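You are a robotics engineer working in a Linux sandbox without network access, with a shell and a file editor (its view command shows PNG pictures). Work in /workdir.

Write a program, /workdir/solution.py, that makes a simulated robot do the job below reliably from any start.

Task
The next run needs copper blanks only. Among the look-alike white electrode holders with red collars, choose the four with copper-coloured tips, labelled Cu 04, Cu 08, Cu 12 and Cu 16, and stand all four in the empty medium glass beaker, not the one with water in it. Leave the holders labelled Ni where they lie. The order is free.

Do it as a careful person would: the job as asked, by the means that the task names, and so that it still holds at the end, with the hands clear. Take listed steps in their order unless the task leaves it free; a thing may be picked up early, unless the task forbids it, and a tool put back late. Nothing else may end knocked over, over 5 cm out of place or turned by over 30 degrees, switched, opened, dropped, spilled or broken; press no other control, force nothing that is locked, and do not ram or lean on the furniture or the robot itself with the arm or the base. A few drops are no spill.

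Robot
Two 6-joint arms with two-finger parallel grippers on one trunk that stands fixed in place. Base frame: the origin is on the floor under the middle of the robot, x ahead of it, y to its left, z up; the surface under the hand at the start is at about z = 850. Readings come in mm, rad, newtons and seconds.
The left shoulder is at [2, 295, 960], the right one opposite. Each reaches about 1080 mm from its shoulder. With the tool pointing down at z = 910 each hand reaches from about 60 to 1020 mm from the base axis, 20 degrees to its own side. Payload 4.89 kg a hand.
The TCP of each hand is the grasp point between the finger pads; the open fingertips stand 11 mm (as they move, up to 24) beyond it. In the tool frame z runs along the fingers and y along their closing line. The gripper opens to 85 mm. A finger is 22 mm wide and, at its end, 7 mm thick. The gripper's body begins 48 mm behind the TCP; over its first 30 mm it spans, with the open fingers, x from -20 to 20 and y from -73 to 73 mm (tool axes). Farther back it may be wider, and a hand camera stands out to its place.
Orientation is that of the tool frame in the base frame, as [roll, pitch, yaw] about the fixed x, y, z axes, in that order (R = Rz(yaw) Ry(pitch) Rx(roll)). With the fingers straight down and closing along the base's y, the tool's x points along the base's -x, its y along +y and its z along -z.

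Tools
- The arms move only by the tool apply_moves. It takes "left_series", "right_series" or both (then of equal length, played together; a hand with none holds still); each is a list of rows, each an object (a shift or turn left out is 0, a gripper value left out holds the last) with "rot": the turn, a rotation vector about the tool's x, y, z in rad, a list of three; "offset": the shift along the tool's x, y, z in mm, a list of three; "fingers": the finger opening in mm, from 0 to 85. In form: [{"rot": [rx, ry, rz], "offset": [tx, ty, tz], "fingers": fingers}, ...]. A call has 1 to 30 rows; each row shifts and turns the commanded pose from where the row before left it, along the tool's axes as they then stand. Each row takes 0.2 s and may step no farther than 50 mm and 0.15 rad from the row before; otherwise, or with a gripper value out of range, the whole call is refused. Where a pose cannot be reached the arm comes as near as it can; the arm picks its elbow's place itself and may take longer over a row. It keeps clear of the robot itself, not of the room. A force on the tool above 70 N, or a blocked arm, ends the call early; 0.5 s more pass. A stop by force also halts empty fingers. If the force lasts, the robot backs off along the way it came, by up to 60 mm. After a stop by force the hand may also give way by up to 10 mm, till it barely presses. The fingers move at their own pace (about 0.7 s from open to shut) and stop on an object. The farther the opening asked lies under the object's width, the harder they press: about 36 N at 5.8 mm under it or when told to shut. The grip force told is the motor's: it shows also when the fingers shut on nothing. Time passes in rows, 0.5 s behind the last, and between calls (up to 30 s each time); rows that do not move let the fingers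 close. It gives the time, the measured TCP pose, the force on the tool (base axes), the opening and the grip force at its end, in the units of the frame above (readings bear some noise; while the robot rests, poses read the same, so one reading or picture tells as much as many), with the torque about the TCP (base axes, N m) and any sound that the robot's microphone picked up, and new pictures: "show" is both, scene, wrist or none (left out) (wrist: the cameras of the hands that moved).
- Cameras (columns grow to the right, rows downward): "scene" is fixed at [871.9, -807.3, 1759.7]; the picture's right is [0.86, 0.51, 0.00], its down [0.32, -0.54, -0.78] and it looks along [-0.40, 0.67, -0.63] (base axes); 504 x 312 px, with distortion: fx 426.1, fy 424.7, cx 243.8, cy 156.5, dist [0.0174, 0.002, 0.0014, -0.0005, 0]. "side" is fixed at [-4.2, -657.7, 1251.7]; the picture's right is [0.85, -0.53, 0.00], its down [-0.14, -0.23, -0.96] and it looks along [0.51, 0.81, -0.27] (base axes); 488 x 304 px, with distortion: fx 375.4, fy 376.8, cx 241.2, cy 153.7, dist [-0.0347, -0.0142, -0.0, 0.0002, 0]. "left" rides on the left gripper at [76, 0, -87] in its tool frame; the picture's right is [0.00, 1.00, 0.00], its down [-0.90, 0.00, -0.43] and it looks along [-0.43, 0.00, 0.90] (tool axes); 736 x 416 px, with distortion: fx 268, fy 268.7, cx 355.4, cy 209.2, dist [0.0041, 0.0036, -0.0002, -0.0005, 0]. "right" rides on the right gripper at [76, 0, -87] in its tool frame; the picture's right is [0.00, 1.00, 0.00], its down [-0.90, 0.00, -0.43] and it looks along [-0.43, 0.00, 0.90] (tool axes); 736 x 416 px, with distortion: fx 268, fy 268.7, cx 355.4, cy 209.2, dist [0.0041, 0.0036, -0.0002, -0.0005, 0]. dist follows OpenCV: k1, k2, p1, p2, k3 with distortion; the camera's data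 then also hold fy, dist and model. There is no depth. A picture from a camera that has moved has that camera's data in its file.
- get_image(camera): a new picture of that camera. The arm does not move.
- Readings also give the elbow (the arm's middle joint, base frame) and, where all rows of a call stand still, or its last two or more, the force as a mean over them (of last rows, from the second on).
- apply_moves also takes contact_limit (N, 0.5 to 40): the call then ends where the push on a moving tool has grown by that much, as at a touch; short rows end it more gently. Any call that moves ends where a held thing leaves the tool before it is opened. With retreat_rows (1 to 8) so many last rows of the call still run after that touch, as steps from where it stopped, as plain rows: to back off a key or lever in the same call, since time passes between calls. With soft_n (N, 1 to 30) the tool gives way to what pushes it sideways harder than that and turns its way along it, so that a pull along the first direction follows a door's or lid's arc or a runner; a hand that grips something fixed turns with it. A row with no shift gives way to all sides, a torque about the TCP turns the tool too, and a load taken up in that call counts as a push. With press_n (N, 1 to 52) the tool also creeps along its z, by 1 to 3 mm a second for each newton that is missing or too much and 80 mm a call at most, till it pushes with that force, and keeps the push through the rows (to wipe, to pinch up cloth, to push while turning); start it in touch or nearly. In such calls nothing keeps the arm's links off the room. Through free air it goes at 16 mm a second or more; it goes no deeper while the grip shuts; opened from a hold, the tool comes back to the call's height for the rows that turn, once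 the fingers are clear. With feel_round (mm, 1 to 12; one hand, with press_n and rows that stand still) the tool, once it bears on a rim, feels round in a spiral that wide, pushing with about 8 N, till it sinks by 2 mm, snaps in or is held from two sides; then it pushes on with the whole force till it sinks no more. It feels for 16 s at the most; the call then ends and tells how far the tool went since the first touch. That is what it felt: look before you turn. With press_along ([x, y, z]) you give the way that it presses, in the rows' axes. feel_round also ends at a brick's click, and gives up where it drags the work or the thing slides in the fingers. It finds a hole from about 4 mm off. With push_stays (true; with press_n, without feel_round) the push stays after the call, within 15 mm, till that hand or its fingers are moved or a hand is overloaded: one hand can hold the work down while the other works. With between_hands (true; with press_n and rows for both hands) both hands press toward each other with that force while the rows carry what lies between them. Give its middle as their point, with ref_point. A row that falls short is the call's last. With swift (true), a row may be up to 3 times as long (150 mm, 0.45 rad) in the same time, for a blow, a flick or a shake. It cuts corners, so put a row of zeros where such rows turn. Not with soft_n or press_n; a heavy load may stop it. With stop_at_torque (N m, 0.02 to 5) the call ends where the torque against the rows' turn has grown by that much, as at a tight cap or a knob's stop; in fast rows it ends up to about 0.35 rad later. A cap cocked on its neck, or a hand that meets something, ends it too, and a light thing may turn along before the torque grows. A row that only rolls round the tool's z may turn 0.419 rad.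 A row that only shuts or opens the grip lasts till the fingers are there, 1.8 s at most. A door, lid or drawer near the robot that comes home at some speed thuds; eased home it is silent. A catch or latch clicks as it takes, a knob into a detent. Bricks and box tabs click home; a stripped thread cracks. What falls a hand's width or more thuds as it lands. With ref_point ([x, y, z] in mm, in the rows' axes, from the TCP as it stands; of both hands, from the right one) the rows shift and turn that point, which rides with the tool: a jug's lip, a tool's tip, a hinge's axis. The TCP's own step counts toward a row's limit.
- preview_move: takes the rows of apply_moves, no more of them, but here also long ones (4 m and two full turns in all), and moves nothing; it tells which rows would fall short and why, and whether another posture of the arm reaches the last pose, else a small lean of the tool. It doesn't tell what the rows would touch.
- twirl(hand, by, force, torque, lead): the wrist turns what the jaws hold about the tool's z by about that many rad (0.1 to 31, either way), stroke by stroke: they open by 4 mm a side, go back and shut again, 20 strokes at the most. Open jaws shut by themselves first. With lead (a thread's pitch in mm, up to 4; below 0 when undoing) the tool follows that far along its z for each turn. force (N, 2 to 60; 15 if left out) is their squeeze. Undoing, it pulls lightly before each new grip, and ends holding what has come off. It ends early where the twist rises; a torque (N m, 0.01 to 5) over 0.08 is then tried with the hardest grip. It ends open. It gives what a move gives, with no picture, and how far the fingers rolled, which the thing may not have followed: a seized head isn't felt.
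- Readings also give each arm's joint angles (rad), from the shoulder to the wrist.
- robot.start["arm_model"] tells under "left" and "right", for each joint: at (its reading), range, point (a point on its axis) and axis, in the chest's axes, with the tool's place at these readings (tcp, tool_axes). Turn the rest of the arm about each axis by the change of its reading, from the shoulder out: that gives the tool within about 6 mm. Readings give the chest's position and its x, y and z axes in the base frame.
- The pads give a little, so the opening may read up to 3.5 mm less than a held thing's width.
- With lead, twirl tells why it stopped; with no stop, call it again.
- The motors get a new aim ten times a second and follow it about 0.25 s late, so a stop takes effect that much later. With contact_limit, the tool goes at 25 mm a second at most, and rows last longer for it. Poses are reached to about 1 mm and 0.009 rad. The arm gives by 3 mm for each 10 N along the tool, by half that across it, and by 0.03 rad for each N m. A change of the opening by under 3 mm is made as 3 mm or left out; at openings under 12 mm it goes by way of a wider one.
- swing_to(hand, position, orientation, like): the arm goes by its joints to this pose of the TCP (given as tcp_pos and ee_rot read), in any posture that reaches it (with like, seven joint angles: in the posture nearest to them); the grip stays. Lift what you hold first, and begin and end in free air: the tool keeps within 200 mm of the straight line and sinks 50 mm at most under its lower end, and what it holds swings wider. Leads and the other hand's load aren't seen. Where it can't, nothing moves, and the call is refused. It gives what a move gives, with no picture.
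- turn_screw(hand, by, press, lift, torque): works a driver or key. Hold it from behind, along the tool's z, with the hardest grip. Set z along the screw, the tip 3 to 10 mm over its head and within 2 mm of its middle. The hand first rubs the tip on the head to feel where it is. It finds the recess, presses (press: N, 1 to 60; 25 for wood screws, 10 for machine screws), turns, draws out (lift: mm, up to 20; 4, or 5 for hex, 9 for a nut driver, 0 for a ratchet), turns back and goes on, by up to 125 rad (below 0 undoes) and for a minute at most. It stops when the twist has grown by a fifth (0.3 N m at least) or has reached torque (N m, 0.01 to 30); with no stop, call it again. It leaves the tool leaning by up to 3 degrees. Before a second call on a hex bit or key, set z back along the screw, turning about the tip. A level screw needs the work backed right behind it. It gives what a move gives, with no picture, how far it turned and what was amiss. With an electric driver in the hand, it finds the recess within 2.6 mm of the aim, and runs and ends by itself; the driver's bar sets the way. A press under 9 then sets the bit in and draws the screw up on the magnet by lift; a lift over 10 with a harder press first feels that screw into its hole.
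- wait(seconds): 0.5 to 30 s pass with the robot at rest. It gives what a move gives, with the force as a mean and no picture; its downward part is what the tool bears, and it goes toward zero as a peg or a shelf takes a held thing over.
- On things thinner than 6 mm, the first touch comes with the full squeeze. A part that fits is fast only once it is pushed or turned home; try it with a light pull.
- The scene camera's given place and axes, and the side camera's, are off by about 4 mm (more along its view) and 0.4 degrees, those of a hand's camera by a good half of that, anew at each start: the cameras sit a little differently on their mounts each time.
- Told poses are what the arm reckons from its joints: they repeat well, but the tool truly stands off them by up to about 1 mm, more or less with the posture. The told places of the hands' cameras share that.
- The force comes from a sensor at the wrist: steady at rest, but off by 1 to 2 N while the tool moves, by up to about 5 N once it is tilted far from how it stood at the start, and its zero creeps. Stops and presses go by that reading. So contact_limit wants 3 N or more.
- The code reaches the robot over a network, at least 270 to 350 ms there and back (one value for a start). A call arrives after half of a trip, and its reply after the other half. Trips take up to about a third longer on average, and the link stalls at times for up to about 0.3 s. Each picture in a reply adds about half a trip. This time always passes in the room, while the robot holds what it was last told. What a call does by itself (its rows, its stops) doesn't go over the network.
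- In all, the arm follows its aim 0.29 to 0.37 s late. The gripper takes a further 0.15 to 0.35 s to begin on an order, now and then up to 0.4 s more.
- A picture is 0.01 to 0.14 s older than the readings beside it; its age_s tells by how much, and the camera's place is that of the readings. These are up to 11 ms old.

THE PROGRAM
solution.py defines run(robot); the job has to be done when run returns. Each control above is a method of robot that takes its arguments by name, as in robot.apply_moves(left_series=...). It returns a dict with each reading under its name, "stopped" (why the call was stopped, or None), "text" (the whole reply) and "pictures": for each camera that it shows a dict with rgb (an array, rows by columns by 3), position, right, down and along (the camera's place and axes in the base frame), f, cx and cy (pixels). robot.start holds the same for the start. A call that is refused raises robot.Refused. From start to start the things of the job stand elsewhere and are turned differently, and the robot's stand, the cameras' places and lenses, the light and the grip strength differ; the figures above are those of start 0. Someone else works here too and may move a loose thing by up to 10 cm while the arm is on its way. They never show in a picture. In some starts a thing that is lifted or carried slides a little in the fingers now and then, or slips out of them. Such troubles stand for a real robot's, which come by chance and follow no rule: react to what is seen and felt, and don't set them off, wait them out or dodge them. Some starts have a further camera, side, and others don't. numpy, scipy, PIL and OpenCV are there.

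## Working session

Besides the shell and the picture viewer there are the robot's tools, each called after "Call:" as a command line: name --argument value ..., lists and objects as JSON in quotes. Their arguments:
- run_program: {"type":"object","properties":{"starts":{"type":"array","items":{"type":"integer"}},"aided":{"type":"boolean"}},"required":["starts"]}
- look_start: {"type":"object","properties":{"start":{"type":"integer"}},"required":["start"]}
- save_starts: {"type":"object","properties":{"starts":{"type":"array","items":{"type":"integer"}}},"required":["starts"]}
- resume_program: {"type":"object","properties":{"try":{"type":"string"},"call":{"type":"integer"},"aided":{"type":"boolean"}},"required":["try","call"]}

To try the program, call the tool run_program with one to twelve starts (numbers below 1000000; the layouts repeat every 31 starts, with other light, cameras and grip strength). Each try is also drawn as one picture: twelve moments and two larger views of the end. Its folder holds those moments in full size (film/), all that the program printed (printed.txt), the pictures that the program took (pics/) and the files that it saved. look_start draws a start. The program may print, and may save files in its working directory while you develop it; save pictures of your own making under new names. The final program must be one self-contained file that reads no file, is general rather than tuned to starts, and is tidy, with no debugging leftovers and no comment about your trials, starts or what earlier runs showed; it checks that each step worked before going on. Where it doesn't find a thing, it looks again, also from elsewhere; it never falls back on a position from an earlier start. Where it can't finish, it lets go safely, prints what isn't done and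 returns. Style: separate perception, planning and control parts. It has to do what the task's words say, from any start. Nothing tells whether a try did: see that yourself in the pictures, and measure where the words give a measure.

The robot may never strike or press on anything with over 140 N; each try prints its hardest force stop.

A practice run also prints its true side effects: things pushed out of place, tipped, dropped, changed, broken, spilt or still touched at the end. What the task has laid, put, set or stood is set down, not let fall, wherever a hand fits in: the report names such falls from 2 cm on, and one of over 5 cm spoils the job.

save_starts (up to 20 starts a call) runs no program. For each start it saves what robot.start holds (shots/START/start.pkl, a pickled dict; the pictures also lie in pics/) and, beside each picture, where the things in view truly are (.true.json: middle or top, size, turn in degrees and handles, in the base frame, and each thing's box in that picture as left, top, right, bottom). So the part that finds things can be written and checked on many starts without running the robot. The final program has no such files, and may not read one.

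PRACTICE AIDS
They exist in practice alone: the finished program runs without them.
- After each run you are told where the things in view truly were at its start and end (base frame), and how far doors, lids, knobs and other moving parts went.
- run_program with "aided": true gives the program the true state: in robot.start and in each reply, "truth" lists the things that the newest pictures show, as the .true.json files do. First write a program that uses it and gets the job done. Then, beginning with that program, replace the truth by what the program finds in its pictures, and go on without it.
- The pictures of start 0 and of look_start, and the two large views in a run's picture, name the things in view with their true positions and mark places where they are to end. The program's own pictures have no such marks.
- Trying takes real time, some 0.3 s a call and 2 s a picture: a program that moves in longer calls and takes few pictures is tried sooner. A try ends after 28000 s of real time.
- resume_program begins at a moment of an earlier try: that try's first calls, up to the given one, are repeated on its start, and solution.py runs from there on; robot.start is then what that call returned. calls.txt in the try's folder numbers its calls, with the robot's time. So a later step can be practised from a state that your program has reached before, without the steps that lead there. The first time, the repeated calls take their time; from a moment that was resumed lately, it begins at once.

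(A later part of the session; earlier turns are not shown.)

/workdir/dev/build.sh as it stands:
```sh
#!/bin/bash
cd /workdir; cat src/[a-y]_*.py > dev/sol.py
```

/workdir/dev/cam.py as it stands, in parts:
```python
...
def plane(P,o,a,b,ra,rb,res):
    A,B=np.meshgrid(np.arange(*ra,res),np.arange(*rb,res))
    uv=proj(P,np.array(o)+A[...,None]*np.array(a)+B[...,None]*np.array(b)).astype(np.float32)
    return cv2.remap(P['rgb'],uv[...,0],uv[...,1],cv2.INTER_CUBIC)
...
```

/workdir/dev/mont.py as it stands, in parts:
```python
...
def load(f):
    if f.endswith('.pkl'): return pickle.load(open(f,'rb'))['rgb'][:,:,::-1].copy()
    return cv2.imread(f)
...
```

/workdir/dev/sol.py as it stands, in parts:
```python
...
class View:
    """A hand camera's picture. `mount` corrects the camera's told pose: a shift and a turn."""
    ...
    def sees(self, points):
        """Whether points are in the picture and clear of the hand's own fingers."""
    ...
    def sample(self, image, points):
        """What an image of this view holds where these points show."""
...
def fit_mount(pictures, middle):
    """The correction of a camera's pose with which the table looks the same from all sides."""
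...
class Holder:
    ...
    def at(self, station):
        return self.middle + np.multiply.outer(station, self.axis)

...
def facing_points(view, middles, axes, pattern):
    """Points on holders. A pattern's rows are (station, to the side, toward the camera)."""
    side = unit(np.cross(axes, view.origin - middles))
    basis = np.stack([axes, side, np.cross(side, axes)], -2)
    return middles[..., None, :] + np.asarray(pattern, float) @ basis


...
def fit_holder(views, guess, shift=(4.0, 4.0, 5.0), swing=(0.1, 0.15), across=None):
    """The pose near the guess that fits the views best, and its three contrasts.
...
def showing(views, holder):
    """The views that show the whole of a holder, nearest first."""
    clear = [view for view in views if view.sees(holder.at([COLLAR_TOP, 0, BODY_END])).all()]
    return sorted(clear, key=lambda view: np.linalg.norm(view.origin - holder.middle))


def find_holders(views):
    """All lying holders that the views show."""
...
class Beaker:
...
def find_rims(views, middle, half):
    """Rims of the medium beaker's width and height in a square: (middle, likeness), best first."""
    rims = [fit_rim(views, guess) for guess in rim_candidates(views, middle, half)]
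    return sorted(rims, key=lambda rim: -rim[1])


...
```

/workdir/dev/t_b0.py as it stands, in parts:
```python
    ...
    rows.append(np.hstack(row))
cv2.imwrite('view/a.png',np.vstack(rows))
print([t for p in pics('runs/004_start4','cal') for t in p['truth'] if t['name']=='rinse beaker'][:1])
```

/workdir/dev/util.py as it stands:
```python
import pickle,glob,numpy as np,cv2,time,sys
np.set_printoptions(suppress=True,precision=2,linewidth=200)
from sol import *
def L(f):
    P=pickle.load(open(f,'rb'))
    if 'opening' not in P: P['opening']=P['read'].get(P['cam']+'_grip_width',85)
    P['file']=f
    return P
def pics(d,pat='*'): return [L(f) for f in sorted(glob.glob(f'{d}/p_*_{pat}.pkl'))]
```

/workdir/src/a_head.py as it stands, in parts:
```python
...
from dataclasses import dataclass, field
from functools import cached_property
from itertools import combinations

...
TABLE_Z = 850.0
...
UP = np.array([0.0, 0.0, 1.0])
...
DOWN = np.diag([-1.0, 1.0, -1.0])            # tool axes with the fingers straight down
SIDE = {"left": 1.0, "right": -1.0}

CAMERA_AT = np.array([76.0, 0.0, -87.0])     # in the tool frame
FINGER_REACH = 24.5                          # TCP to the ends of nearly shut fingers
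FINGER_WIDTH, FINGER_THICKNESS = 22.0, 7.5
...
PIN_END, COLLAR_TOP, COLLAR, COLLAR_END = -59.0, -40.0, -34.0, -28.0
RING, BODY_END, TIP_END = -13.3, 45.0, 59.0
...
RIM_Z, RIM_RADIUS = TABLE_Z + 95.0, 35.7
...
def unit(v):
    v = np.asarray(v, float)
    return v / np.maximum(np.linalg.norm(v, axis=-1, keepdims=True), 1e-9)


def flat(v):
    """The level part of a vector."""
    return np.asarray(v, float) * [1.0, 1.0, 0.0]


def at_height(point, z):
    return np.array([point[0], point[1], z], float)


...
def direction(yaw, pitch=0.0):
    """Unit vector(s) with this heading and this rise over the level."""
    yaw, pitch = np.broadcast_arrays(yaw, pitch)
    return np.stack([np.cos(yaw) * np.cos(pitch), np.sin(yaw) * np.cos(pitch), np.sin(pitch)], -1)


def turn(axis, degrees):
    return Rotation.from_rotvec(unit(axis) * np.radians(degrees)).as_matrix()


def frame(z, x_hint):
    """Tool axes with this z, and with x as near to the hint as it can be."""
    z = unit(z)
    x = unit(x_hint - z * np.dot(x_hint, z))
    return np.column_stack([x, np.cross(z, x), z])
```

```bash
cd /workdir; python3 - <<'E'
s=open('/workdir/src/a_head.py').read()
s=s.replace('''CAMERA_AT =''','''ARM_BASE = np.array([60.0, 420.0, 960.0])    # of the left arm; the right one is its mirror image
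ARM_LENGTH, ARM_OFFSET = 817.0, 134.0        # shoulder to wrist; the hand's offset from their plane
WRIST_LINK, TOOL_LENGTH = 100.0, 242.0
CAMERA_AT =''')
open('/workdir/src/a_head.py','w').write(s)
E
cat > src/f_plan.py <<'E'
# ------------------------------------------------------------------------------------------------
# Planning: poses of the hands, reach and clearance
# ------------------------------------------------------------------------------------------------

@dataclass(eq=False)
class Pose:
    position: np.ndarray
    axes: np.ndarray

    def shifted(self, by):
        return Pose(self.position + by, self.axes)

    def backed(self, distance):
        return self.shifted(-distance * self.axes[:, 2])

    def place(self, local_points):
        return self.position + local_points @ self.axes.T

    def carry(self, local):
        """A holder that is given in the tool frame, in the base frame."""
        return Holder(self.place(local.middle), self.axes @ local.axis)

    def relative(self, holder):
        """A holder that is given in the base frame, in the tool frame."""
        return Holder((holder.middle - self.position) @ self.axes, holder.axis @ self.axes)


def downward(position, yaw=0.0):
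    return Pose(np.asarray(position, float), turn(UP, yaw) @ DOWN)


def rest_pose(hand):
    return downward([285.0, SIDE[hand] * 350.0, 1150.0])


def arm_plane(hand, pose):
    """The wrist as seen from the arm's base, and the heading of the arm's plane."""
    wrist = pose.backed(TOOL_LENGTH).position - ARM_BASE * [1.0, SIDE[hand], 1.0]
    offset = np.arcsin(ARM_OFFSET / max(np.hypot(*wrist[:2]), ARM_OFFSET))
    return wrist, np.arctan2(wrist[1], wrist[0]) + SIDE[hand] * offset


def swing_and_twist(hand, pose):
    """The tool's lean from straight down, and its yaw counted within the last joint's range."""
    normal = np.cross(-UP, pose.axes[:, 2])
    swing = unit(normal) * np.arctan2(np.linalg.norm(normal), -pose.axes[2, 2])
    rest = Rotation.from_rotvec(-swing).as_matrix() @ pose.axes @ DOWN
    heading = arm_plane(hand, pose)[1]
    twist = np.arctan2(rest[1, 0], rest[0, 0]) - heading
    return swing, heading + (twist + np.pi) % (2 * np.pi) - np.pi


def within_reach(hand, pose):
    wrist, heading = arm_plane(hand, pose)
    ahead = direction(heading)
    link = unit(np.cross(pose.axes[:, 2], np.cross(UP, ahead)))
    forearm_end = wrist - WRIST_LINK * link
    return (np.hypot(forearm_end @ ahead, forearm_end[2]) < ARM_LENGTH - 12
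            and wrist @ ahead > 110
            and abs(swing_and_twist(hand, pose)[1] - heading) < np.radians(166))


def way_between(hand, start, end, stride, turn_stride=0.13):
    """Poses along a straight way, on which the last joint stays within its range."""
    (swing_a, twist_a), (swing_b, twist_b) = (swing_and_twist(hand, p) for p in (start, end))
    angle = np.linalg.norm(swing_b - swing_a) + abs(twist_b - twist_a)
    length = np.linalg.norm(end.position - start.position)
    count = int(max(length / stride, angle / turn_stride)) + 1
    return [Pose(start.position + t * (end.position - start.position),
                 Rotation.from_rotvec(swing_a + t * (swing_b - swing_a)).as_matrix()
                 @ turn(UP, np.degrees(twist_a + t * (twist_b - twist_a))) @ DOWN)
            for t in np.arange(1, count + 1) / count]


@lru_cache(maxsize=None)
def hand_outline(opening):
    """Points on the outside of a hand with its camera, in the tool frame."""
    half, sunk = opening / 2, 13.5 * (opening / 85.0) ** 2.5
    profile = np.array([(-92, 62 + 0.13 * opening, 20), (-64, 64 + 0.11 * opening, 20),
                        (-22 - sunk, half + 31, 17), (-10 - sunk, half + 9, 11),
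                        (FINGER_REACH - sunk, half + FINGER_THICKNESS, 11)])
    points = []
    for z in np.linspace(profile[0, 0], profile[-1, 0], 15):
        y, x = (np.interp(z, profile[:, 0], profile[:, k]) for k in (1, 2))
        points += [(a * x, b * y, z) for a in (-1, 0, 1) for b in (-1, -0.5, 0, 0.5, 1)]
    spokes = direction(np.linspace(0, 2 * np.pi, 16, endpoint=False))
    for z in range(-80, -300, -20):
        points += list(spokes * (39 if z > -140 else 47) + z * UP)
    box = np.array(list(product((-23, 0, 23), (-23, 0, 23), (2, -28))), float)
    points += list(CAMERA_AT + box @ turn([0, 1, 0], -25.5).T)
    return np.array(points)


def beaker_clearance(points, beaker):
    """How far points keep from the beaker and from the pins that stand out of it."""
    out = np.linalg.norm(flat(points - beaker.middle), axis=-1) - (RIM_RADIUS + 5)
    over = points[..., 2] - (RIM_Z + (28 if beaker.holders else 2))
    outside = np.hypot(np.maximum(out, 0), np.maximum(over, 0))
    return float(np.min(outside + np.minimum(np.maximum(out, over), 0)))


E
sed -i 's/^from functools import cached_property/from functools import cached_property, lru_cache/; s/^from itertools import combinations/from itertools import combinations, product/' src/a_head.py
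cat > src/m_control.py <<'E'
# ------------------------------------------------------------------------------------------------
# Control: the arms
# ------------------------------------------------------------------------------------------------

CLEAR_Z = TABLE_Z + 135.0                    # what travels keeps above this
OPEN = 85.0


class Setback(Exception):
    """A step did not work."""


class Arm:
    """One arm with its gripper and camera."""

    def __init__(self, robot, hand):
        self.robot, self.hand = robot, hand
        self.reading = robot.start
        self.aim = self.pose
        self.mount = np.zeros(6)
        self.held = None            # the holder in the fingers, in the tool frame

    @property
    def pose(self):
        return Pose(np.array(self.reading[self.hand + "_tcp_pos"], float),
                    Rotation.from_euler("xyz", self.reading[self.hand + "_ee_rot"]).as_matrix())

    @property
    def opening(self):
        return self.reading[self.hand + "_grip_width"]

    @property
    def outline(self):
        points = hand_outline(round(min(max(self.opening, 0.0), OPEN)))
        if self.held is None:
            return points
        return np.vstack([points, self.held.at(np.linspace(PIN_END, TIP_END, 9))])

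    def look(self):
        picture = self.robot.get_image(camera=self.hand)["pictures"][self.hand]
        return View({**picture, "opening": self.opening}, self.mount)

    def play(self, rows, **options):
        self.reading = self.robot.apply_moves(**{self.hand + "_series": rows}, **options)
        return self.reading["stopped"]

    def set_fingers(self, opening):
        self.play([{"fingers": opening}])
        return self.opening

    def drive(self, goal, stride, fingers=None, **options):
        """Go straight toward a pose. Returns why the arm stopped early, or None."""
        poses = [self.aim] + way_between(self.hand, self.aim, goal, stride)
        rows = [{"offset": ((b.position - a.position) @ a.axes).tolist(),
                 "rot": Rotation.from_matrix(a.axes.T @ b.axes).as_rotvec().tolist()}
                for a, b in zip(poses, poses[1:])]
        if fingers is not None:
            rows[0]["fingers"] = fingers
        stopped = None
        while rows and not stopped:
            stopped, rows = self.play(rows[:30], **options), rows[30:]
        miss = self.pose.position - goal.position
        skew = Rotation.from_matrix(self.pose.axes @ goal.axes.T).as_rotvec()
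        if not stopped and (np.linalg.norm(miss) > 5 or np.linalg.norm(skew) > 0.05):
            stopped = "the pose was not reached"
        # Rows count from the commanded pose, which the readings tell only with some scatter.
        trust = 1.0 if stopped else 0.3
        self.aim = Pose(goal.position + trust * miss,
                        Rotation.from_rotvec(trust * skew).as_matrix() @ goal.axes)
        return stopped

    def move(self, goal, stride=40.0, fingers=None):
        """Go straight to a pose through free air."""
        stopped = self.drive(goal, stride, fingers)
        if stopped:
            raise Setback(f"the {self.hand} hand stopped on its way: {stopped}")

    def feel(self, goal, stride):
        """Go slowly toward a pose. True if the hand touched something and stopped."""
        return bool(self.drive(goal, stride, contact_limit=3.5))

    def travel(self, goal, fingers=None):
        """Go to a pose by a way that leads over everything near the work."""
        lowest = min((self.outline @ pose.axes[2]).min()
                     for pose in [self.aim] + way_between(self.hand, self.aim, goal, 200.0))
        height = CLEAR_Z - lowest
        stride = 40.0 if self.held is None else 30.0
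        if self.aim.position[2] < height - 5:
            self.move(Pose(at_height(self.aim.position, height), self.aim.axes), stride)
        if goal.position[2] < height - 5:
            self.move(Pose(at_height(goal.position, height), goal.axes), stride, fingers)
        self.move(goal, stride, fingers)


E
cat > dev/collect.py <<'E'
import pickle,builtins
LOG=open('log.txt','w',buffering=1); N=[0]
def print(*a): builtins.print(*a,file=LOG)
def save(arm,name,**kw):
    v=arm.look(); N[0]+=1
    pickle.dump({**v.picture,'cam':arm.hand,'mount':arm.mount,**kw},open(f'p_{N[0]:03d}_{name}.pkl','wb')); return v
def run(robot):
    T=robot.start['truth']; pickle.dump(T,open('truth.pkl','wb'))
    o=min([np.array(t['centre']) for t in T if t['name']=='electrode holder' and t['centre'][2]<860],key=lambda h:h[1])-np.array([371,-130,856.])
    arms={h:Arm(robot,h) for h in SIDE}; views=[]
    for a in arms.values(): a.travel(rest_pose(a.hand)); print(a.reading[a.hand+'_joint angles'])
    for h,a in arms.items():
        sg=SIDE[h]; V=[]
        for x,y,z,yaw in [(380,300,1150,0),(400,220,1040,-75),(430,160,1040,0),(400,140,1040,75),(400,40,1130,0),(600,20,1110,0),(620,160,1110,0),(540,300,1150,0)]:
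            a.travel(downward([x,sg*y,z],sg*yaw)); V.append(save(a,'survey'))
        a.mount=fit_mount([v.picture for v in V[:5]],(420,sg*170)); print(a.mount)
        views+=[View(v.picture,a.mount) for v in V]
        a.travel(rest_pose(h))
    rims=find_rims(views,(500,0),450); print(rims)
    beaker=Beaker(rims[0][0])
    for k,(c,tilt) in enumerate([((371,330,856),88),((431,190,856),88),((660,100,870),109),((660,-8,870),109),((660,-116,870),108),((371,-130,856),88)]):
        c=np.array(c)+o; t=np.radians(tilt); ax=np.array([np.sin(t),0,-np.cos(t)])
        a=arms['left' if k<3 else 'right']
        if k==3: arms['left'].travel(rest_pose('left'))
        for name,d,z in [('hiM',(50,-190),1005),('hiP',(50,150),1005),('top',(60,0),c[2]+55),('loM',(50,-130),c[2]+55),('loP',(60,80),c[2]+55),('miM',(70,-70),c[2]+55)]:
            p=downward([c[0]+d[0],c[1]+d[1],z])
            if within_reach(a.hand,p.shifted((1000-z)*UP)) and beaker_clearance(p.place(hand_outline(85)),beaker)>12:
                a.travel(p); save(a,f'ins{k}{name}',c=c,ax=ax)
E
dev/build.sh; cat dev/sol.py dev/collect.py > solution.py
```

```text
(no output)
```

Call:
run_program --starts '[40,41,42,43,44,45,46,48]' --aided true

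```text
start 40: the program ran to its end; ended at 233 s after 156 calls; force stops 0; side effects: none; picture: runs/005_start40/film.png
truly, at the start (base frame, mm): electrode holder middle [431.0, 190.0, 856.0], turned -90.0 degrees; medium beaker middle [513.0, -78.0, 898.0], turned 82.0 degrees; electrode holder middle [371.0, -130.0, 856.0], turned -90.0 degrees; electrode holder middle [660.0, 100.0, 870.0], turned -90.0 degrees; electrode holder middle [660.0, -116.0, 870.0], turned -90.0 degrees; red crocodile clip middle [471.0, -221.0, 855.0], turned 0.0 degrees; purge tube connector middle [779.0, 380.0, 1019.0], turned -90.0 degrees; stirring speed knob middle [711.0, 357.0, 922.0], turned to 0.0 degrees (shut 0.0, open 280.0); webcam middle [689.0, -398.0, 909.0], turned -90.0 degrees; electrode holder middle [371.0, 330.0, 856.0], turned -90.0 degrees; heat knob middle [711.0, 403.0, 922.0], turned to 0.0 degrees (shut 0.0, open 280.0); red lead middle [545.0, -412.0, 852.0]; green crocodile clip middle [814.0, 328.0, 998.0], turned -90.0 degrees; paper strip middle [647.0, -68.0, 850.0], its own corners [[619.0, 204.0, 850.0], [618.0, -341.0, 850.0], [676.0, -341.0, 850.0], [677.0, 204.0, 850.0]], 100% lying open; purge tube middle [814.0, 427.0, 1049.0]; electrode holder middle [660.0, -8.0, 870.0], turned -90.0 degrees
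truly, at the end (base frame, mm): electrode holder middle [431.0, 190.0, 856.0], turned -90.0 degrees; medium beaker middle [513.0, -78.0, 898.0], turned 82.0 degrees; electrode holder middle [371.0, -130.0, 856.0], turned -90.0 degrees; electrode holder middle [660.0, 100.0, 870.0], turned -90.0 degrees; electrode holder middle [660.0, -116.0, 870.0], turned -90.0 degrees; red crocodile clip middle [471.0, -221.0, 855.0], turned 0.0 degrees; red lead middle [545.0, -412.0, 852.0]; paper strip middle [647.0, -68.0, 850.0], its own corners [[619.0, 204.0, 850.0], [618.0, -341.0, 850.0], [676.0, -341.0, 850.0], [677.0, 204.0, 850.0]], 100% lying open; electrode holder middle [660.0, -8.0, 870.0], turned -90.0 degrees; electrode holder middle [371.0, 330.0, 856.0], turned -90.0 degrees; webcam middle [689.0, -398.0, 909.0], turned -90.0 degrees; paper strip middle [771.0, -80.0, 850.0], its own corners [[745.0, 192.0, 850.0], [744.0, -353.0, 850.0], [798.0, -353.0, 850.0], [799.0, 192.0, 850.0]], 100% lying open; electrode holder middle [838.0, -68.0, 870.0], turned 90.0 degrees
truly, parts that move: stirring speed knob turns from 0 (shut) to 280 (open) degrees: 0 at the start, 0 to 0 on the way, 0 at the end; heat knob turns from 0 (shut) to 280 (open) degrees: 0 at the start, 0 to 0 on the way, 0 at the end; potentiostat power button slides from 0 (shut) to 2 (open) mm: -0 at the start, -0 to -0 on the way, -0 at the end; potentiostat run button slides from 0 (shut) to 2 (open) mm: -0 at the start, -0 to -0 on the way, -0 at the end

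start 41: the program ran to its end; ended at 216 s after 144 calls; force stops 0; side effects: none; picture: runs/005_start41/film.png
truly, at the start (base frame, mm): electrode holder middle [431.0, 190.0, 856.0], turned -90.0 degrees; medium beaker middle [490.0, 7.0, 898.0], turned 33.0 degrees; electrode holder middle [371.0, -130.0, 856.0], turned -90.0 degrees; electrode holder middle [660.0, 100.0, 870.0], turned -90.0 degrees; electrode holder middle [660.0, -116.0, 870.0], turned -90.0 degrees; purge tube connector middle [779.0, 380.0, 1019.0], turned -90.0 degrees; stirring speed knob middle [711.0, 357.0, 922.0], turned to 0.0 degrees (shut 0.0, open 280.0); green crocodile clip middle [814.0, 328.0, 998.0], turned -90.0 degrees; heat knob middle [711.0, 403.0, 922.0], turned to 0.0 degrees (shut 0.0, open 280.0); red crocodile clip middle [471.0, -221.0, 855.0], turned 0.0 degrees; electrode holder middle [371.0, 330.0, 856.0], turned -90.0 degrees; purge tube middle [814.0, 427.0, 1049.0]; cell cap middle [845.0, 380.0, 1024.0], turned -90.0 degrees; electrode holder middle [660.0, -8.0, 870.0], turned -90.0 degrees; air valve lever middle [899.0, 303.0, 1360.0], turned to 0.0 degrees (shut 0.0, open 90.0); glass cell middle [858.0, 373.0, 988.0], turned -90.0 degrees
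truly, at the end (base frame, mm): electrode holder middle [431.0, 190.0, 856.0], turned -90.0 degrees; medium beaker middle [490.0, 7.0, 898.0], turned 33.0 degrees; electrode holder middle [371.0, -130.0, 856.0], turned -90.0 degrees; electrode holder middle [660.0, 100.0, 870.0], turned -90.0 degrees; electrode holder middle [660.0, -116.0, 870.0], turned -90.0 degrees; red crocodile clip middle [471.0, -221.0, 855.0], turned 0.0 degrees; red lead middle [545.0, -412.0, 852.0]; paper strip middle [647.0, -68.0, 850.0], its own corners [[619.0, 204.0, 850.0], [618.0, -341.0, 850.0], [676.0, -341.0, 850.0], [677.0, 204.0, 850.0]], 100% lying open; electrode holder middle [660.0, -8.0, 870.0], turned -90.0 degrees; electrode holder middle [371.0, 330.0, 856.0], turned -90.0 degrees; webcam middle [689.0, -398.0, 909.0], turned -90.0 degrees; paper strip middle [771.0, -80.0, 850.0], its own corners [[745.0, 192.0, 850.0], [744.0, -353.0, 850.0], [798.0, -353.0, 850.0], [799.0, 192.0, 850.0]], 100% lying open; electrode holder middle [838.0, -68.0, 870.0], turned 90.0 degrees
truly, parts that move: stirring speed knob turns from 0 (shut) to 280 (open) degrees: 0 at the start, 0 to 0 on the way, 0 at the end; heat knob turns from 0 (shut) to 280 (open) degrees: 0 at the start, 0 to 0 on the way, 0 at the end; air valve lever turns from 0 (shut) to 90 (open) degrees: 0 at the start, 0 to 0 on the way, 0 at the end; potentiostat power button slides from 0 (shut) to 2 (open) mm: -0 at the start, -0 to -0 on the way, -0 at the end; potentiostat run button slides from 0 (shut) to 2 (open) mm: -0 at the start, -0 to -0 on the way, -0 at the end

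start 42: the program ran to its end; ended at 217 s after 144 calls; force stops 0; side effects: none; picture: runs/005_start42/film.png
truly, at the start (base frame, mm): electrode holder middle [431.0, 190.0, 856.0], turned -90.0 degrees; medium beaker middle [505.0, 92.0, 898.0], turned -116.0 degrees; electrode holder middle [371.0, -130.0, 856.0], turned -90.0 degrees; electrode holder middle [660.0, 100.0, 870.0], turned -90.0 degrees; electrode holder middle [660.0, -116.0, 870.0], turned -90.0 degrees; red crocodile clip middle [471.0, -221.0, 855.0], turned 0.0 degrees; webcam middle [689.0, -398.0, 909.0], turned -90.0 degrees; paper strip middle [647.0, -68.0, 850.0], its own corners [[619.0, 204.0, 850.0], [618.0, -341.0, 850.0], [676.0, -341.0, 850.0], [677.0, 204.0, 850.0]], 100% lying open; red lead middle [545.0, -412.0, 852.0]; electrode holder middle [660.0, -8.0, 870.0], turned -90.0 degrees; electrode holder middle [371.0, 330.0, 856.0], turned -90.0 degrees
truly, at the end (base frame, mm): electrode holder middle [431.0, 190.0, 856.0], turned -90.0 degrees; medium beaker middle [505.0, 92.0, 898.0], turned -116.0 degrees; electrode holder middle [371.0, -130.0, 856.0], turned -90.0 degrees; electrode holder middle [660.0, 100.0, 870.0], turned -90.0 degrees; electrode holder middle [660.0, -116.0, 870.0], turned -90.0 degrees; red crocodile clip middle [471.0, -221.0, 855.0], turned 0.0 degrees; red lead middle [545.0, -412.0, 852.0]; paper strip middle [647.0, -68.0, 850.0], its own corners [[619.0, 204.0, 850.0], [618.0, -341.0, 850.0], [676.0, -341.0, 850.0], [677.0, 204.0, 850.0]], 100% lying open; electrode holder middle [660.0, -8.0, 870.0], turned -90.0 degrees; electrode holder middle [371.0, 330.0, 856.0], turned -90.0 degrees; webcam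 middle [689.0, -398.0, 909.0], turned -90.0 degrees; paper strip middle [771.0, -80.0, 850.0], its own corners [[745.0, 192.0, 850.0], [744.0, -353.0, 850.0], [798.0, -353.0, 850.0], [799.0, 192.0, 850.0]], 100% lying open; electrode holder middle [838.0, -68.0, 870.0], turned 90.0 degrees
truly, parts that move: stirring speed knob turns from 0 (shut) to 280 (open) degrees: 0 at the start, 0 to 0 on the way, 0 at the end; heat knob turns from 0 (shut) to 280 (open) degrees: 0 at the start, 0 to 0 on the way, 0 at the end; clamp thumb screw turns from 0 (shut) to 180 (open) degrees: 0 at the start, 0 to 0 on the way, 0 at the end; potentiostat power button slides from 0 (shut) to 2 (open) mm: -0 at the start, -0 to -0 on the way, -0 at the end; potentiostat run button slides from 0 (shut) to 2 (open) mm: -0 at the start, -0 to -0 on the way, -0 at the end

start 43: the program ran to its end; ended at 229 s after 148 calls; force stops 0; side effects: none; picture: runs/005_start43/film.png
truly, at the start (base frame, mm): electrode holder middle [431.0, 140.0, 856.0], turned -90.0 degrees; medium beaker middle [471.0, -54.0, 898.0], turned 56.0 degrees; electrode holder middle [371.0, -180.0, 856.0], turned -90.0 degrees; electrode holder middle [660.0, 50.0, 870.0], turned -90.0 degrees; electrode holder middle [660.0, -166.0, 870.0], turned -90.0 degrees; red crocodile clip middle [471.0, -271.0, 855.0], turned 0.0 degrees; webcam middle [689.0, -448.0, 909.0], turned -90.0 degrees; paper strip middle [647.0, -118.0, 850.0], its own corners [[619.0, 154.0, 850.0], [618.0, -391.0, 850.0], [676.0, -391.0, 850.0], [677.0, 154.0, 850.0]], 100% lying open; red lead middle [545.0, -462.0, 852.0]; electrode holder middle [371.0, 280.0, 856.0], turned -90.0 degrees;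 electrode holder middle [660.0, -58.0, 870.0], turned -90.0 degrees; purge tube connector middle [779.0, 330.0, 1019.0], turned -90.0 degrees; stirring speed knob middle [711.0, 307.0, 922.0], turned to 0.0 degrees (shut 0.0, open 280.0)
truly, at the end (base frame, mm): electrode holder middle [431.0, 140.0, 856.0], turned -90.0 degrees; medium beaker middle [471.0, -54.0, 898.0], turned 56.0 degrees; electrode holder middle [371.0, -180.0, 856.0], turned -90.0 degrees; electrode holder middle [660.0, 50.0, 870.0], turned -90.0 degrees; electrode holder middle [660.0, -166.0, 870.0], turned -90.0 degrees; red crocodile clip middle [471.0, -271.0, 855.0], turned 0.0 degrees; red lead middle [545.0, -462.0, 852.0]; paper strip middle [647.0, -118.0, 850.0], its own corners [[619.0, 154.0, 850.0], [618.0, -391.0, 850.0], [676.0, -391.0, 850.0], [677.0, 154.0, 850.0]], 100% lying open; electrode holder middle [660.0, -58.0, 870.0], turned -90.0 degrees; electrode holder middle [371.0, 280.0, 856.0], turned -90.0 degrees; webcam middle [689.0, -448.0, 909.0], turned -90.0 degrees; paper strip middle [771.0, -130.0, 850.0], its own corners [[745.0, 142.0, 850.0], [744.0, -403.0, 850.0], [798.0, -403.0, 850.0], [799.0, 142.0, 850.0]], 100% lying open; electrode holder middle [838.0, -118.0, 870.0], turned 90.0 degrees
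truly, parts that move: stirring speed knob turns from 0 (shut) to 280 (open) degrees: 0 at the start, 0 to 0 on the way, 0 at the end; heat knob turns from 0 (shut) to 280 (open) degrees: 0 at the start, 0 to 0 on the way, 0 at the end; boss head clamp slides from -40 (shut) to 60 (open) mm: -0 at the start, -0 to -0 on the way, -0 at the end; potentiostat power button slides from 0 (shut) to 2 (open) mm: -0 at the start, -0 to -0 on the way, -0 at the end; potentiostat run button slides from 0 (shut) to 2 (open) mm: -0 at the start, -0 to -0 on the way, -0 at the end

start 44: the program ran to its end; ended at 238 s after 148 calls; force stops 0; side effects: none; picture: runs/005_start44/film.png
truly, at the start (base frame, mm): electrode holder middle [431.0, 190.0, 856.0], turned -90.0 degrees; medium beaker middle [532.0, 68.0, 898.0], turned 143.0 degrees; electrode holder middle [371.0, -130.0, 856.0], turned -90.0 degrees; electrode holder middle [660.0, 100.0, 870.0], turned -90.0 degrees; electrode holder middle [660.0, -116.0, 870.0], turned -90.0 degrees; red crocodile clip middle [471.0, -221.0, 855.0], turned 0.0 degrees; purge tube connector middle [779.0, 380.0, 1019.0], turned -90.0 degrees; stirring speed knob middle [711.0, 357.0, 922.0], turned to 0.0 degrees (shut 0.0, open 280.0); webcam middle [689.0, -398.0, 909.0], turned -90.0 degrees; green crocodile clip middle [814.0, 328.0, 998.0], turned -90.0 degrees; paper strip middle [647.0, -68.0, 850.0], its own corners [[619.0, 204.0, 850.0], [618.0, -341.0, 850.0], [676.0, -341.0, 850.0], [677.0, 204.0, 850.0]], 100% lying open; heat knob middle [711.0, 403.0, 922.0], turned to 0.0 degrees (shut 0.0, open 280.0); electrode holder middle [371.0, 330.0, 856.0], turned -90.0 degrees; red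 lead middle [545.0, -412.0, 852.0]; purge tube middle [814.0, 427.0, 1049.0]; electrode holder middle [660.0, -8.0, 870.0], turned -90.0 degrees
truly, at the end (base frame, mm): electrode holder middle [431.0, 190.0, 856.0], turned -90.0 degrees; medium beaker middle [532.0, 68.0, 898.0], turned 143.0 degrees; electrode holder middle [371.0, -130.0, 856.0], turned -90.0 degrees; electrode holder middle [660.0, 100.0, 870.0], turned -90.0 degrees; electrode holder middle [660.0, -116.0, 870.0], turned -90.0 degrees; red crocodile clip middle [471.0, -221.0, 855.0], turned 0.0 degrees; red lead middle [545.0, -412.0, 852.0]; paper strip middle [647.0, -68.0, 850.0], its own corners [[619.0, 204.0, 850.0], [618.0, -341.0, 850.0], [676.0, -341.0, 850.0], [677.0, 204.0, 850.0]], 100% lying open; electrode holder middle [660.0, -8.0, 870.0], turned -90.0 degrees; electrode holder middle [371.0, 330.0, 856.0], turned -90.0 degrees; webcam middle [689.0, -398.0, 909.0], turned -90.0 degrees; paper strip middle [771.0, -80.0, 850.0], its own corners [[745.0, 192.0, 850.0], [744.0, -353.0, 850.0], [798.0, -353.0, 850.0], [799.0, 192.0, 850.0]], 100% lying open; electrode holder middle [838.0, -68.0, 870.0], turned 90.0 degrees; electrode holder middle [839.0, 3.0, 870.0], turned 90.0 degrees
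truly, parts that move: stirring speed knob turns from 0 (shut) to 280 (open) degrees: 0 at the start, 0 to 0 on the way, 0 at the end; heat knob turns from 0 (shut) to 280 (open) degrees: 0 at the start, 0 to 0 on the way, 0 at the end; potentiostat power button slides from 0 (shut) to 2 (open) mm: -0 at the start, -0 to -0 on the way, -0 at the end; potentiostat run button slides from 0 (shut) to 2 (open) mm: -0 at the start, -0 to -0 on the way, -0 at the end

start 45: the program ran to its end; ended at 226 s after 148 calls; force stops 0; side effects: none; picture: runs/005_start45/film.png
truly, at the start (base frame, mm): electrode holder middle [431.0, 140.0, 856.0], turned -90.0 degrees; medium beaker middle [485.0, -60.0, 898.0], turned 137.0 degrees; electrode holder middle [371.0, -180.0, 856.0], turned -90.0 degrees; electrode holder middle [660.0, 50.0, 870.0], turned -90.0 degrees; electrode holder middle [660.0, -166.0, 870.0], turned -90.0 degrees; webcam middle [689.0, -448.0, 909.0], turned -90.0 degrees; purge tube connector middle [779.0, 330.0, 1019.0], turned -90.0 degrees; red crocodile clip middle [471.0, -271.0, 855.0], turned 0.0 degrees; stirring speed knob middle [711.0, 307.0, 922.0], turned to 0.0 degrees (shut 0.0, open 280.0); heat knob middle [711.0, 353.0, 922.0], turned to 0.0 degrees (shut 0.0, open 280.0); green crocodile clip middle [814.0, 278.0, 998.0], turned -90.0 degrees; red lead middle [545.0, -462.0, 852.0]; electrode holder middle [371.0, 280.0, 856.0], turned -90.0 degrees; purge tube middle [814.0, 377.0, 1049.0]; paper strip middle [647.0, -118.0, 850.0], its own corners [[619.0, 154.0, 850.0], [618.0, -391.0, 850.0], [676.0, -391.0, 850.0], [677.0, 154.0, 850.0]], 100% lying open; cell cap middle [845.0, 330.0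, 1024.0], turned -90.0 degrees
truly, at the end (base frame, mm): electrode holder middle [431.0, 140.0, 856.0], turned -90.0 degrees; medium beaker middle [430.0, -74.0, 898.0], turned 137.0 degrees; electrode holder middle [371.0, -180.0, 856.0], turned -90.0 degrees; electrode holder middle [660.0, 50.0, 870.0], turned -90.0 degrees; electrode holder middle [660.0, -166.0, 870.0], turned -90.0 degrees; red crocodile clip middle [471.0, -271.0, 855.0], turned 0.0 degrees; red lead middle [545.0, -462.0, 852.0]; paper strip middle [647.0, -118.0, 850.0], its own corners [[619.0, 154.0, 850.0], [618.0, -391.0, 850.0], [676.0, -391.0, 850.0], [677.0, 154.0, 850.0]], 100% lying open; electrode holder middle [660.0, -58.0, 870.0], turned -90.0 degrees; electrode holder middle [371.0, 280.0, 856.0], turned -90.0 degrees; webcam middle [689.0, -448.0, 909.0], turned -90.0 degrees; paper strip middle [771.0, -130.0, 850.0], its own corners [[745.0, 142.0, 850.0], [744.0, -403.0, 850.0], [798.0, -403.0, 850.0], [799.0, 142.0, 850.0]], 100% lying open; electrode holder middle [838.0, -118.0, 870.0], turned 90.0 degrees; medium stir bar middle [534.0, -685.0, 858.0], turned -96.0 degrees
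truly, parts that move: stirring speed knob turns from 0 (shut) to 280 (open) degrees: 0 at the start, 0 to 0 on the way, 0 at the end; heat knob turns from 0 (shut) to 280 (open) degrees: 0 at the start, 0 to 0 on the way, 0 at the end; potentiostat run button slides from 0 (shut) to 2 (open) mm: -0 at the start, -0 to -0 on the way, -0 at the end; boss head clamp slides from -40 (shut) to 60 (open) mm: -0 at the start, -0 to -0 on the way, -0 at the end; clamp thumb screw turns from 0 (shut) to 180 (open) degrees: 0 at the start, 0 to 0 on the way, 0 at the end; potentiostat power button slides from 0 (shut) to 2 (open) mm: -0 at the start, -0 to -0 on the way, -0 at the end

start 46: the program ran to its end; ended at 210 s after 136 calls; force stops 0; side effects: none; picture: runs/005_start46/film.png
truly, at the start (base frame, mm): electrode holder middle [481.0, 190.0, 856.0], turned -90.0 degrees; medium beaker middle [506.0, 127.0, 898.0], turned -81.0 degrees; electrode holder middle [421.0, -130.0, 856.0], turned -90.0 degrees; electrode holder middle [710.0, 100.0, 870.0], turned -90.0 degrees; electrode holder middle [710.0, -116.0, 870.0], turned -90.0 degrees; electrode holder middle [421.0, 330.0, 856.0], turned -90.0 degrees; red crocodile clip middle [521.0, -221.0, 855.0], turned 0.0 degrees; stirring speed knob middle [761.0, 357.0, 922.0], turned to 0.0 degrees (shut 0.0, open 280.0); purge tube connector middle [829.0, 380.0, 1019.0], turned -90.0 degrees; heat knob middle [761.0, 403.0, 922.0], turned to 0.0 degrees (shut 0.0, open 280.0); green crocodile clip middle [864.0, 328.0, 998.0], turned -90.0 degrees; electrode holder middle [710.0, -8.0, 870.0], turned -90.0 degrees; purge tube middle [864.0, 428.0, 1049.0]; cell cap middle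 [895.0, 380.0, 1024.0], turned -90.0 degrees
truly, at the end (base frame, mm): electrode holder middle [481.0, 190.0, 856.0], turned -90.0 degrees; medium beaker middle [412.0, 107.0, 898.0], turned -81.0 degrees; electrode holder middle [421.0, -130.0, 856.0], turned -90.0 degrees; electrode holder middle [710.0, 100.0, 870.0], turned -90.0 degrees; electrode holder middle [710.0, -116.0, 870.0], turned -90.0 degrees; red crocodile clip middle [521.0, -221.0, 855.0], turned 0.0 degrees; red lead middle [595.0, -412.0, 852.0]; paper strip middle [697.0, -68.0, 850.0], its own corners [[669.0, 204.0, 850.0], [668.0, -340.0, 850.0], [726.0, -341.0, 850.0], [727.0, 204.0, 850.0]], 100% lying open; electrode holder middle [710.0, -8.0, 870.0], turned -90.0 degrees; webcam middle [739.0, -398.0, 909.0], turned -90.0 degrees; electrode holder middle [421.0, 330.0, 856.0], turned -90.0 degrees; paper strip middle [821.0, -80.0, 850.0], its own corners [[795.0, 192.0, 850.0], [794.0, -352.0, 850.0], [848.0, -352.0, 850.0], [849.0, 192.0, 850.0]], 100% lying open; electrode holder middle [889.0, -68.0, 870.0], turned 90.0 degrees
truly, parts that move: stirring speed knob turns from 0 (shut) to 280 (open) degrees: 0 at the start, 0 to 0 on the way, 0 at the end; heat knob turns from 0 (shut) to 280 (open) degrees: 0 at the start, 0 to 0 on the way, 0 at the end; potentiostat power button slides from 0 (shut) to 2 (open) mm: -0 at the start, -0 to -0 on the way, -0 at the end; potentiostat run button slides from 0 (shut) to 2 (open) mm: -0 at the start, -0 to -0 on the way, -0 at the end

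start 48: the program ran to its end; ended at 245 s after 156 calls; force stops 0; side effects: none; picture: runs/005_start48/film.png
truly, at the start (base frame, mm): electrode holder middle [431.0, 140.0, 856.0], turned -90.0 degrees; medium beaker middle [579.0, 135.0, 898.0], turned -92.0 degrees; electrode holder middle [371.0, -180.0, 856.0], turned -90.0 degrees; electrode holder middle [660.0, 50.0, 870.0], turned -90.0 degrees; electrode holder middle [660.0, -166.0, 870.0], turned -90.0 degrees; purge tube connector middle [779.0, 330.0, 1019.0], turned -90.0 degrees; red crocodile clip middle [471.0, -271.0, 855.0], turned 0.0 degrees; stirring speed knob middle [711.0, 307.0, 922.0], turned to 0.0 degrees (shut 0.0, open 280.0); purge tube middle [814.0, 377.0, 1049.0]; heat knob middle [711.0, 353.0, 922.0], turned to 0.0 degrees (shut 0.0, open 280.0); green crocodile clip middle [814.0, 278.0, 998.0], turned -90.0 degrees; paper strip middle [647.0, -118.0, 850.0], its own corners [[618.0, 154.0, 850.0], [618.0, -391.0, 850.0], [676.0, -391.0, 850.0], [676.0, 154.0, 850.0]], 100% lying open; electrode holder middle [371.0, 280.0, 856.0], turned -90.0 degrees; electrode holder middle [660.0, -58.0, 870.0], turned -90.0 degrees; cell cap middle [845.0, 330.0, 1024.0], turned -90.0 degrees; webcam middle [689.0, -448.0, 909.0], turned -90.0 degrees
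truly, at the end (base frame, mm): electrode holder middle [431.0, 140.0, 856.0], turned -90.0 degrees; medium beaker middle [579.0, 135.0, 898.0], turned -92.0 degrees; electrode holder middle [371.0, -180.0, 856.0], turned -90.0 degrees; electrode holder middle [660.0, 50.0, 870.0], turned -90.0 degrees; electrode holder middle [660.0, -166.0, 870.0], turned -90.0 degrees; red crocodile clip middle [471.0, -271.0, 855.0], turned 0.0 degrees; red lead middle [545.0, -462.0, 852.0]; paper strip middle [647.0, -118.0, 850.0], its own corners [[618.0, 154.0, 850.0], [618.0, -391.0, 850.0], [676.0, -391.0, 850.0], [676.0, 154.0, 850.0]], 100% lying open; electrode holder middle [660.0, -58.0, 870.0], turned -90.0 degrees; electrode holder middle [371.0, 280.0, 856.0], turned -90.0 degrees; webcam middle [689.0, -448.0, 909.0], turned -90.0 degrees; paper strip middle [771.0, -130.0, 850.0], its own corners [[745.0, 142.0, 850.0], [744.0, -403.0, 850.0], [798.0, -403.0, 850.0], [799.0, 142.0, 850.0]], 100% lying open; electrode holder middle [838.0, -118.0, 870.0], turned 90.0 degrees; medium stir bar middle [534.0, -685.0, 858.0], turned -96.0 degrees
truly, parts that move: stirring speed knob turns from 0 (shut) to 280 (open) degrees: 0 at the start, 0 to 0 on the way, 0 at the end; heat knob turns from 0 (shut) to 280 (open) degrees: 0 at the start, 0 to 0 on the way, 0 at the end; potentiostat power button slides from 0 (shut) to 2 (open) mm: -0 at the start, -0 to -0 on the way, -0 at the end; potentiostat run button slides from 0 (shut) to 2 (open) mm: -0 at the start, -0 to -0 on the way, -0 at the end
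```

```bash
cd /workdir; cat runs/005_start40/log.txt; cat > dev/t_sur.py <<'E'
from util import *
import sol
for d in sorted(glob.glob('runs/005_*')):
    P=pics(d); M={p['cam']:p['mount'] for p in P}
    T=pickle.load(open(d+'/truth.pkl','rb'))
    V=[View(p,M[p['cam']]) for p in P if 'survey' in p['file']]
    t0=time.time(); R=find_rims(V,(500,0),450); t1=time.time()
    b=[t for t in T if t['name']=='medium beaker'][0]['centre']
    H=find_holders(V); t2=time.time()
    o=min([np.array(t['centre']) for t in T if t['name']=='electrode holder' and t['centre'][2]<860],key=lambda h:h[1])-np.array([371,-130,856.])
    C=np.array([(371,-130,856),(431,190,856),(371,330,856),(660,100,870),(660,-8,870),(660,-116,870)])+o
    e=[min((h.middle-c for h in H),key=np.linalg.norm) for c in C]
    print(d[-2:],[(np.round(r[0][:2]-b[:2]).astype(int).tolist(),round(r[1],2)) for r in R[:3]],np.round(e).astype(int).tolist(),[np.round(h.middle-o).astype(int).tolist() for h in H if np.linalg.norm(h.middle-C,axis=1).min()>6 and (h.middle-o)[0]<800],len(H),round(t1-t0,1),round(t2-t1,1))
E
python3 dev/t_sur.py
cat > dev/t_ins.py <<'E'
from util import *
D=[]
for d in sorted(glob.glob('runs/005_*')):
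    for k in range(6):
        P=pics(d,f'ins{k}*'); V=[View(p,p['mount']) for p in P]; g=Holder(P[0]['c'],P[0]['ax'])
        h,c=fit_holder(showing(V,g),g)
        if d.endswith(('40','45')): print(d[-2:],k,h.middle-g.middle,np.degrees(h.axis-g.axis),c,len(V))
        for p,v in zip(P,V):
            if v.sees(h.at([-30,0,59])).all():
                h1,_=fit_holder([v],h,shift=(1,1,1),swing=(.015,.015)); D.append((d,k,p['file'].split('ins')[-1][1:-4],p['file'],h1.middle,h1.axis))
pickle.dump(D,open('dev/ins.pkl','wb'))
E
python3 dev/t_ins.py
cat > dev/t_ins2.py <<'E'
from util import *
D=pickle.load(open('dev/ins.pkl','rb'))
ds=sorted({x[0] for x in D}); names=sys.argv[1:]
S,Y=np.meshgrid(np.arange(62,-6,-1/3.6),np.arange(-7,7,1/3.6)); pat=np.stack([S,Y,0*S],-1).reshape(-1,3)
h,w=S.shape; M=np.zeros((h*len(ds)*len(names),w*6,3),np.uint8)
for d,k,n,f,c,a in D:
    if n in names:
        p=L(f); v=View(p,p['mount']); im=v.sample(v.rgb,facing_points(v,c,a,pat)).reshape(h,w,3)
        r=names.index(n)*len(ds)+ds.index(d); M[r*h:r*h+h,k*w:k*w+w]=np.clip(im,0,255)[:,:,::-1]
cv2.imwrite('view/a.png',M)
E
python3 dev/t_ins2.py hiM loM top
```

```text
[-0.309, -0.73, 0.0, 2.005, 1.279, 1.566, -0.305]
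[-0.307, -0.728, 0.0, 2.005, 1.281, 1.567, -0.309]
[ 0.40033584 -1.41467434  1.72272081 -0.00226267  0.00360309  0.00705894]
[-1.77362571e-01  1.24614506e+00 -2.00462260e+00 -6.81824371e-04
 -3.64840246e-03  2.35826034e-03]
[(array([513.26890185, -77.64985798, 945.        ]), 0.5826498849051339), (array([634.39340999, 452.25488132, 945.        ]), 0.05576083512432807), (array([ 599.13708866, -466.74069064,  945.        ]), 0.04731655929048183), (array([ 452.7036739 , -472.90192372,  945.        ]), 0.040102243423461914)]
40 [([0, 0], 0.58), ([121, 530], 0.06), ([86, -389], 0.05)] [[1, 1, 1], [1, -2, 0], [1, -2, 1], [1, -2, -3], [0, 1, -1], [0, 1, 0]] [[659, -124, 869], [660, -16, 867], [661, 91, 865]] 18 3.5 31.3
41 [([0, 0], 0.45), ([308, 50], 0.2), ([313, 120], 0.17)] [[2, -1, -3], [1, 2, 0], [1, 1, 1], [1, 2, -3], [1, 0, -2], [1, 0, -3]] [[661, -15, 868], [373, 325, 864]] 14 4.0 38.4
42 [([0, 0], 0.46), ([-79, -557], 0.12), ([-10, -546], 0.11)] [[1, 1, 1], [1, -1, -1], [1, -2, 0], [1, -1, -2], [0, 2, -1], [1, 1, -2]] [[432, 184, 868]] 19 6.6 37.3
43 [([0, 0], 0.58), ([-48, -395], 0.14), ([222, -395], 0.08)] [[1, 0, 0], [0, 1, 1], [0, 0, 1], [1, 0, -2], [1, 0, -2], [1, 0, -1]] [[661, -124, 868]] 16 5.8 35.8
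44 [([-1, 0], 0.56), ([268, 58], 0.12), ([130, 381], 0.11)] [[0, 0, 1], [0, -1, 0], [0, -2, 0], [-1, 0, -1], [-1, 0, -2], [-1, 1, -1]] [[659, -15, 866], [659, 109, 865], [371, 321, 865]] 17 6.9 38.9
45 [([0, 1], 0.58), ([209, -390], 0.14), ([-94, -389], 0.09)] [[0, 1, 1], [0, 0, 1], [-1, -1, 1], [1, 1, -3], [0, 0, -1], [0, 0, -2]] [[659, -125, 869], [659, -16, 866]] 18 6.4 32.7
46 [([-1, 0], 0.51), ([284, 213], 0.16), ([193, 324], 0.15)] [[1, 0, 1], [0, 1, 0], [0, 1, 0], [0, 1, -2], [2, 0, -2], [0, 0, 0]] [[661, -17, 866], [431, 187, 863]] 15 7.8 30.7
48 [([0, 0], 0.44), ([114, -584], 0.12), ([-158, -583], 0.06)] [[0, 0, 1], [2, 1, 1], [2, 0, 1], [1, 0, -2], [0, 0, -2], [0, 0, -1]] [] 13 4.4 34.5
40 0 [ 1.51 -1.49 -0.79] [-0.01 -0.15 -0.3 ] [1.   0.57 0.58] 6
40 1 [ 1.36 -1.43 -0.35] [-0.01 -0.19 -0.32] [0.99 0.67 0.68] 6
40 2 [ 1.21 -0.98 -1.7 ] [ 0.09 -0.15 -0.26] [0.91 0.61 0.64] 6
40 3 [ 0.52  0.81 -0.5 ] [ 0.04  0.18 -0.12] [0.88 0.61 0.64] 6
40 4 [ 0.29  0.81 -0.72] [-0.24  0.06  0.72] [0.88 0.59 0.62] 6
40 5 [0.97 0.76 0.13] [-0.    0.03 -0.02] [0.98 0.63 0.61] 6
45 0 [ 0.05 -0.11 -0.73] [-0.   -0.03 -0.02] [0.98 0.55 0.4 ] 6
45 1 [ 0.12  0.05 -0.64] [-0.01  0.05 -0.3 ] [1.   0.62 0.46] 5
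45 2 [-0.35  0.25 -1.44] [ 0.03 -0.   -0.09] [0.86 0.62 0.53] 6
45 3 [ 0.18  0.52 -0.41] [ 0.05  0.06 -0.16] [0.86 0.61 0.64] 6
45 4 [-0.08  0.67 -0.64] [-0.24 -0.09  0.73] [0.87 0.62 0.68] 6
45 5 [0.24 0.66 0.18] [-0.02  0.02 -0.45] [0.98 0.66 0.67] 5
```

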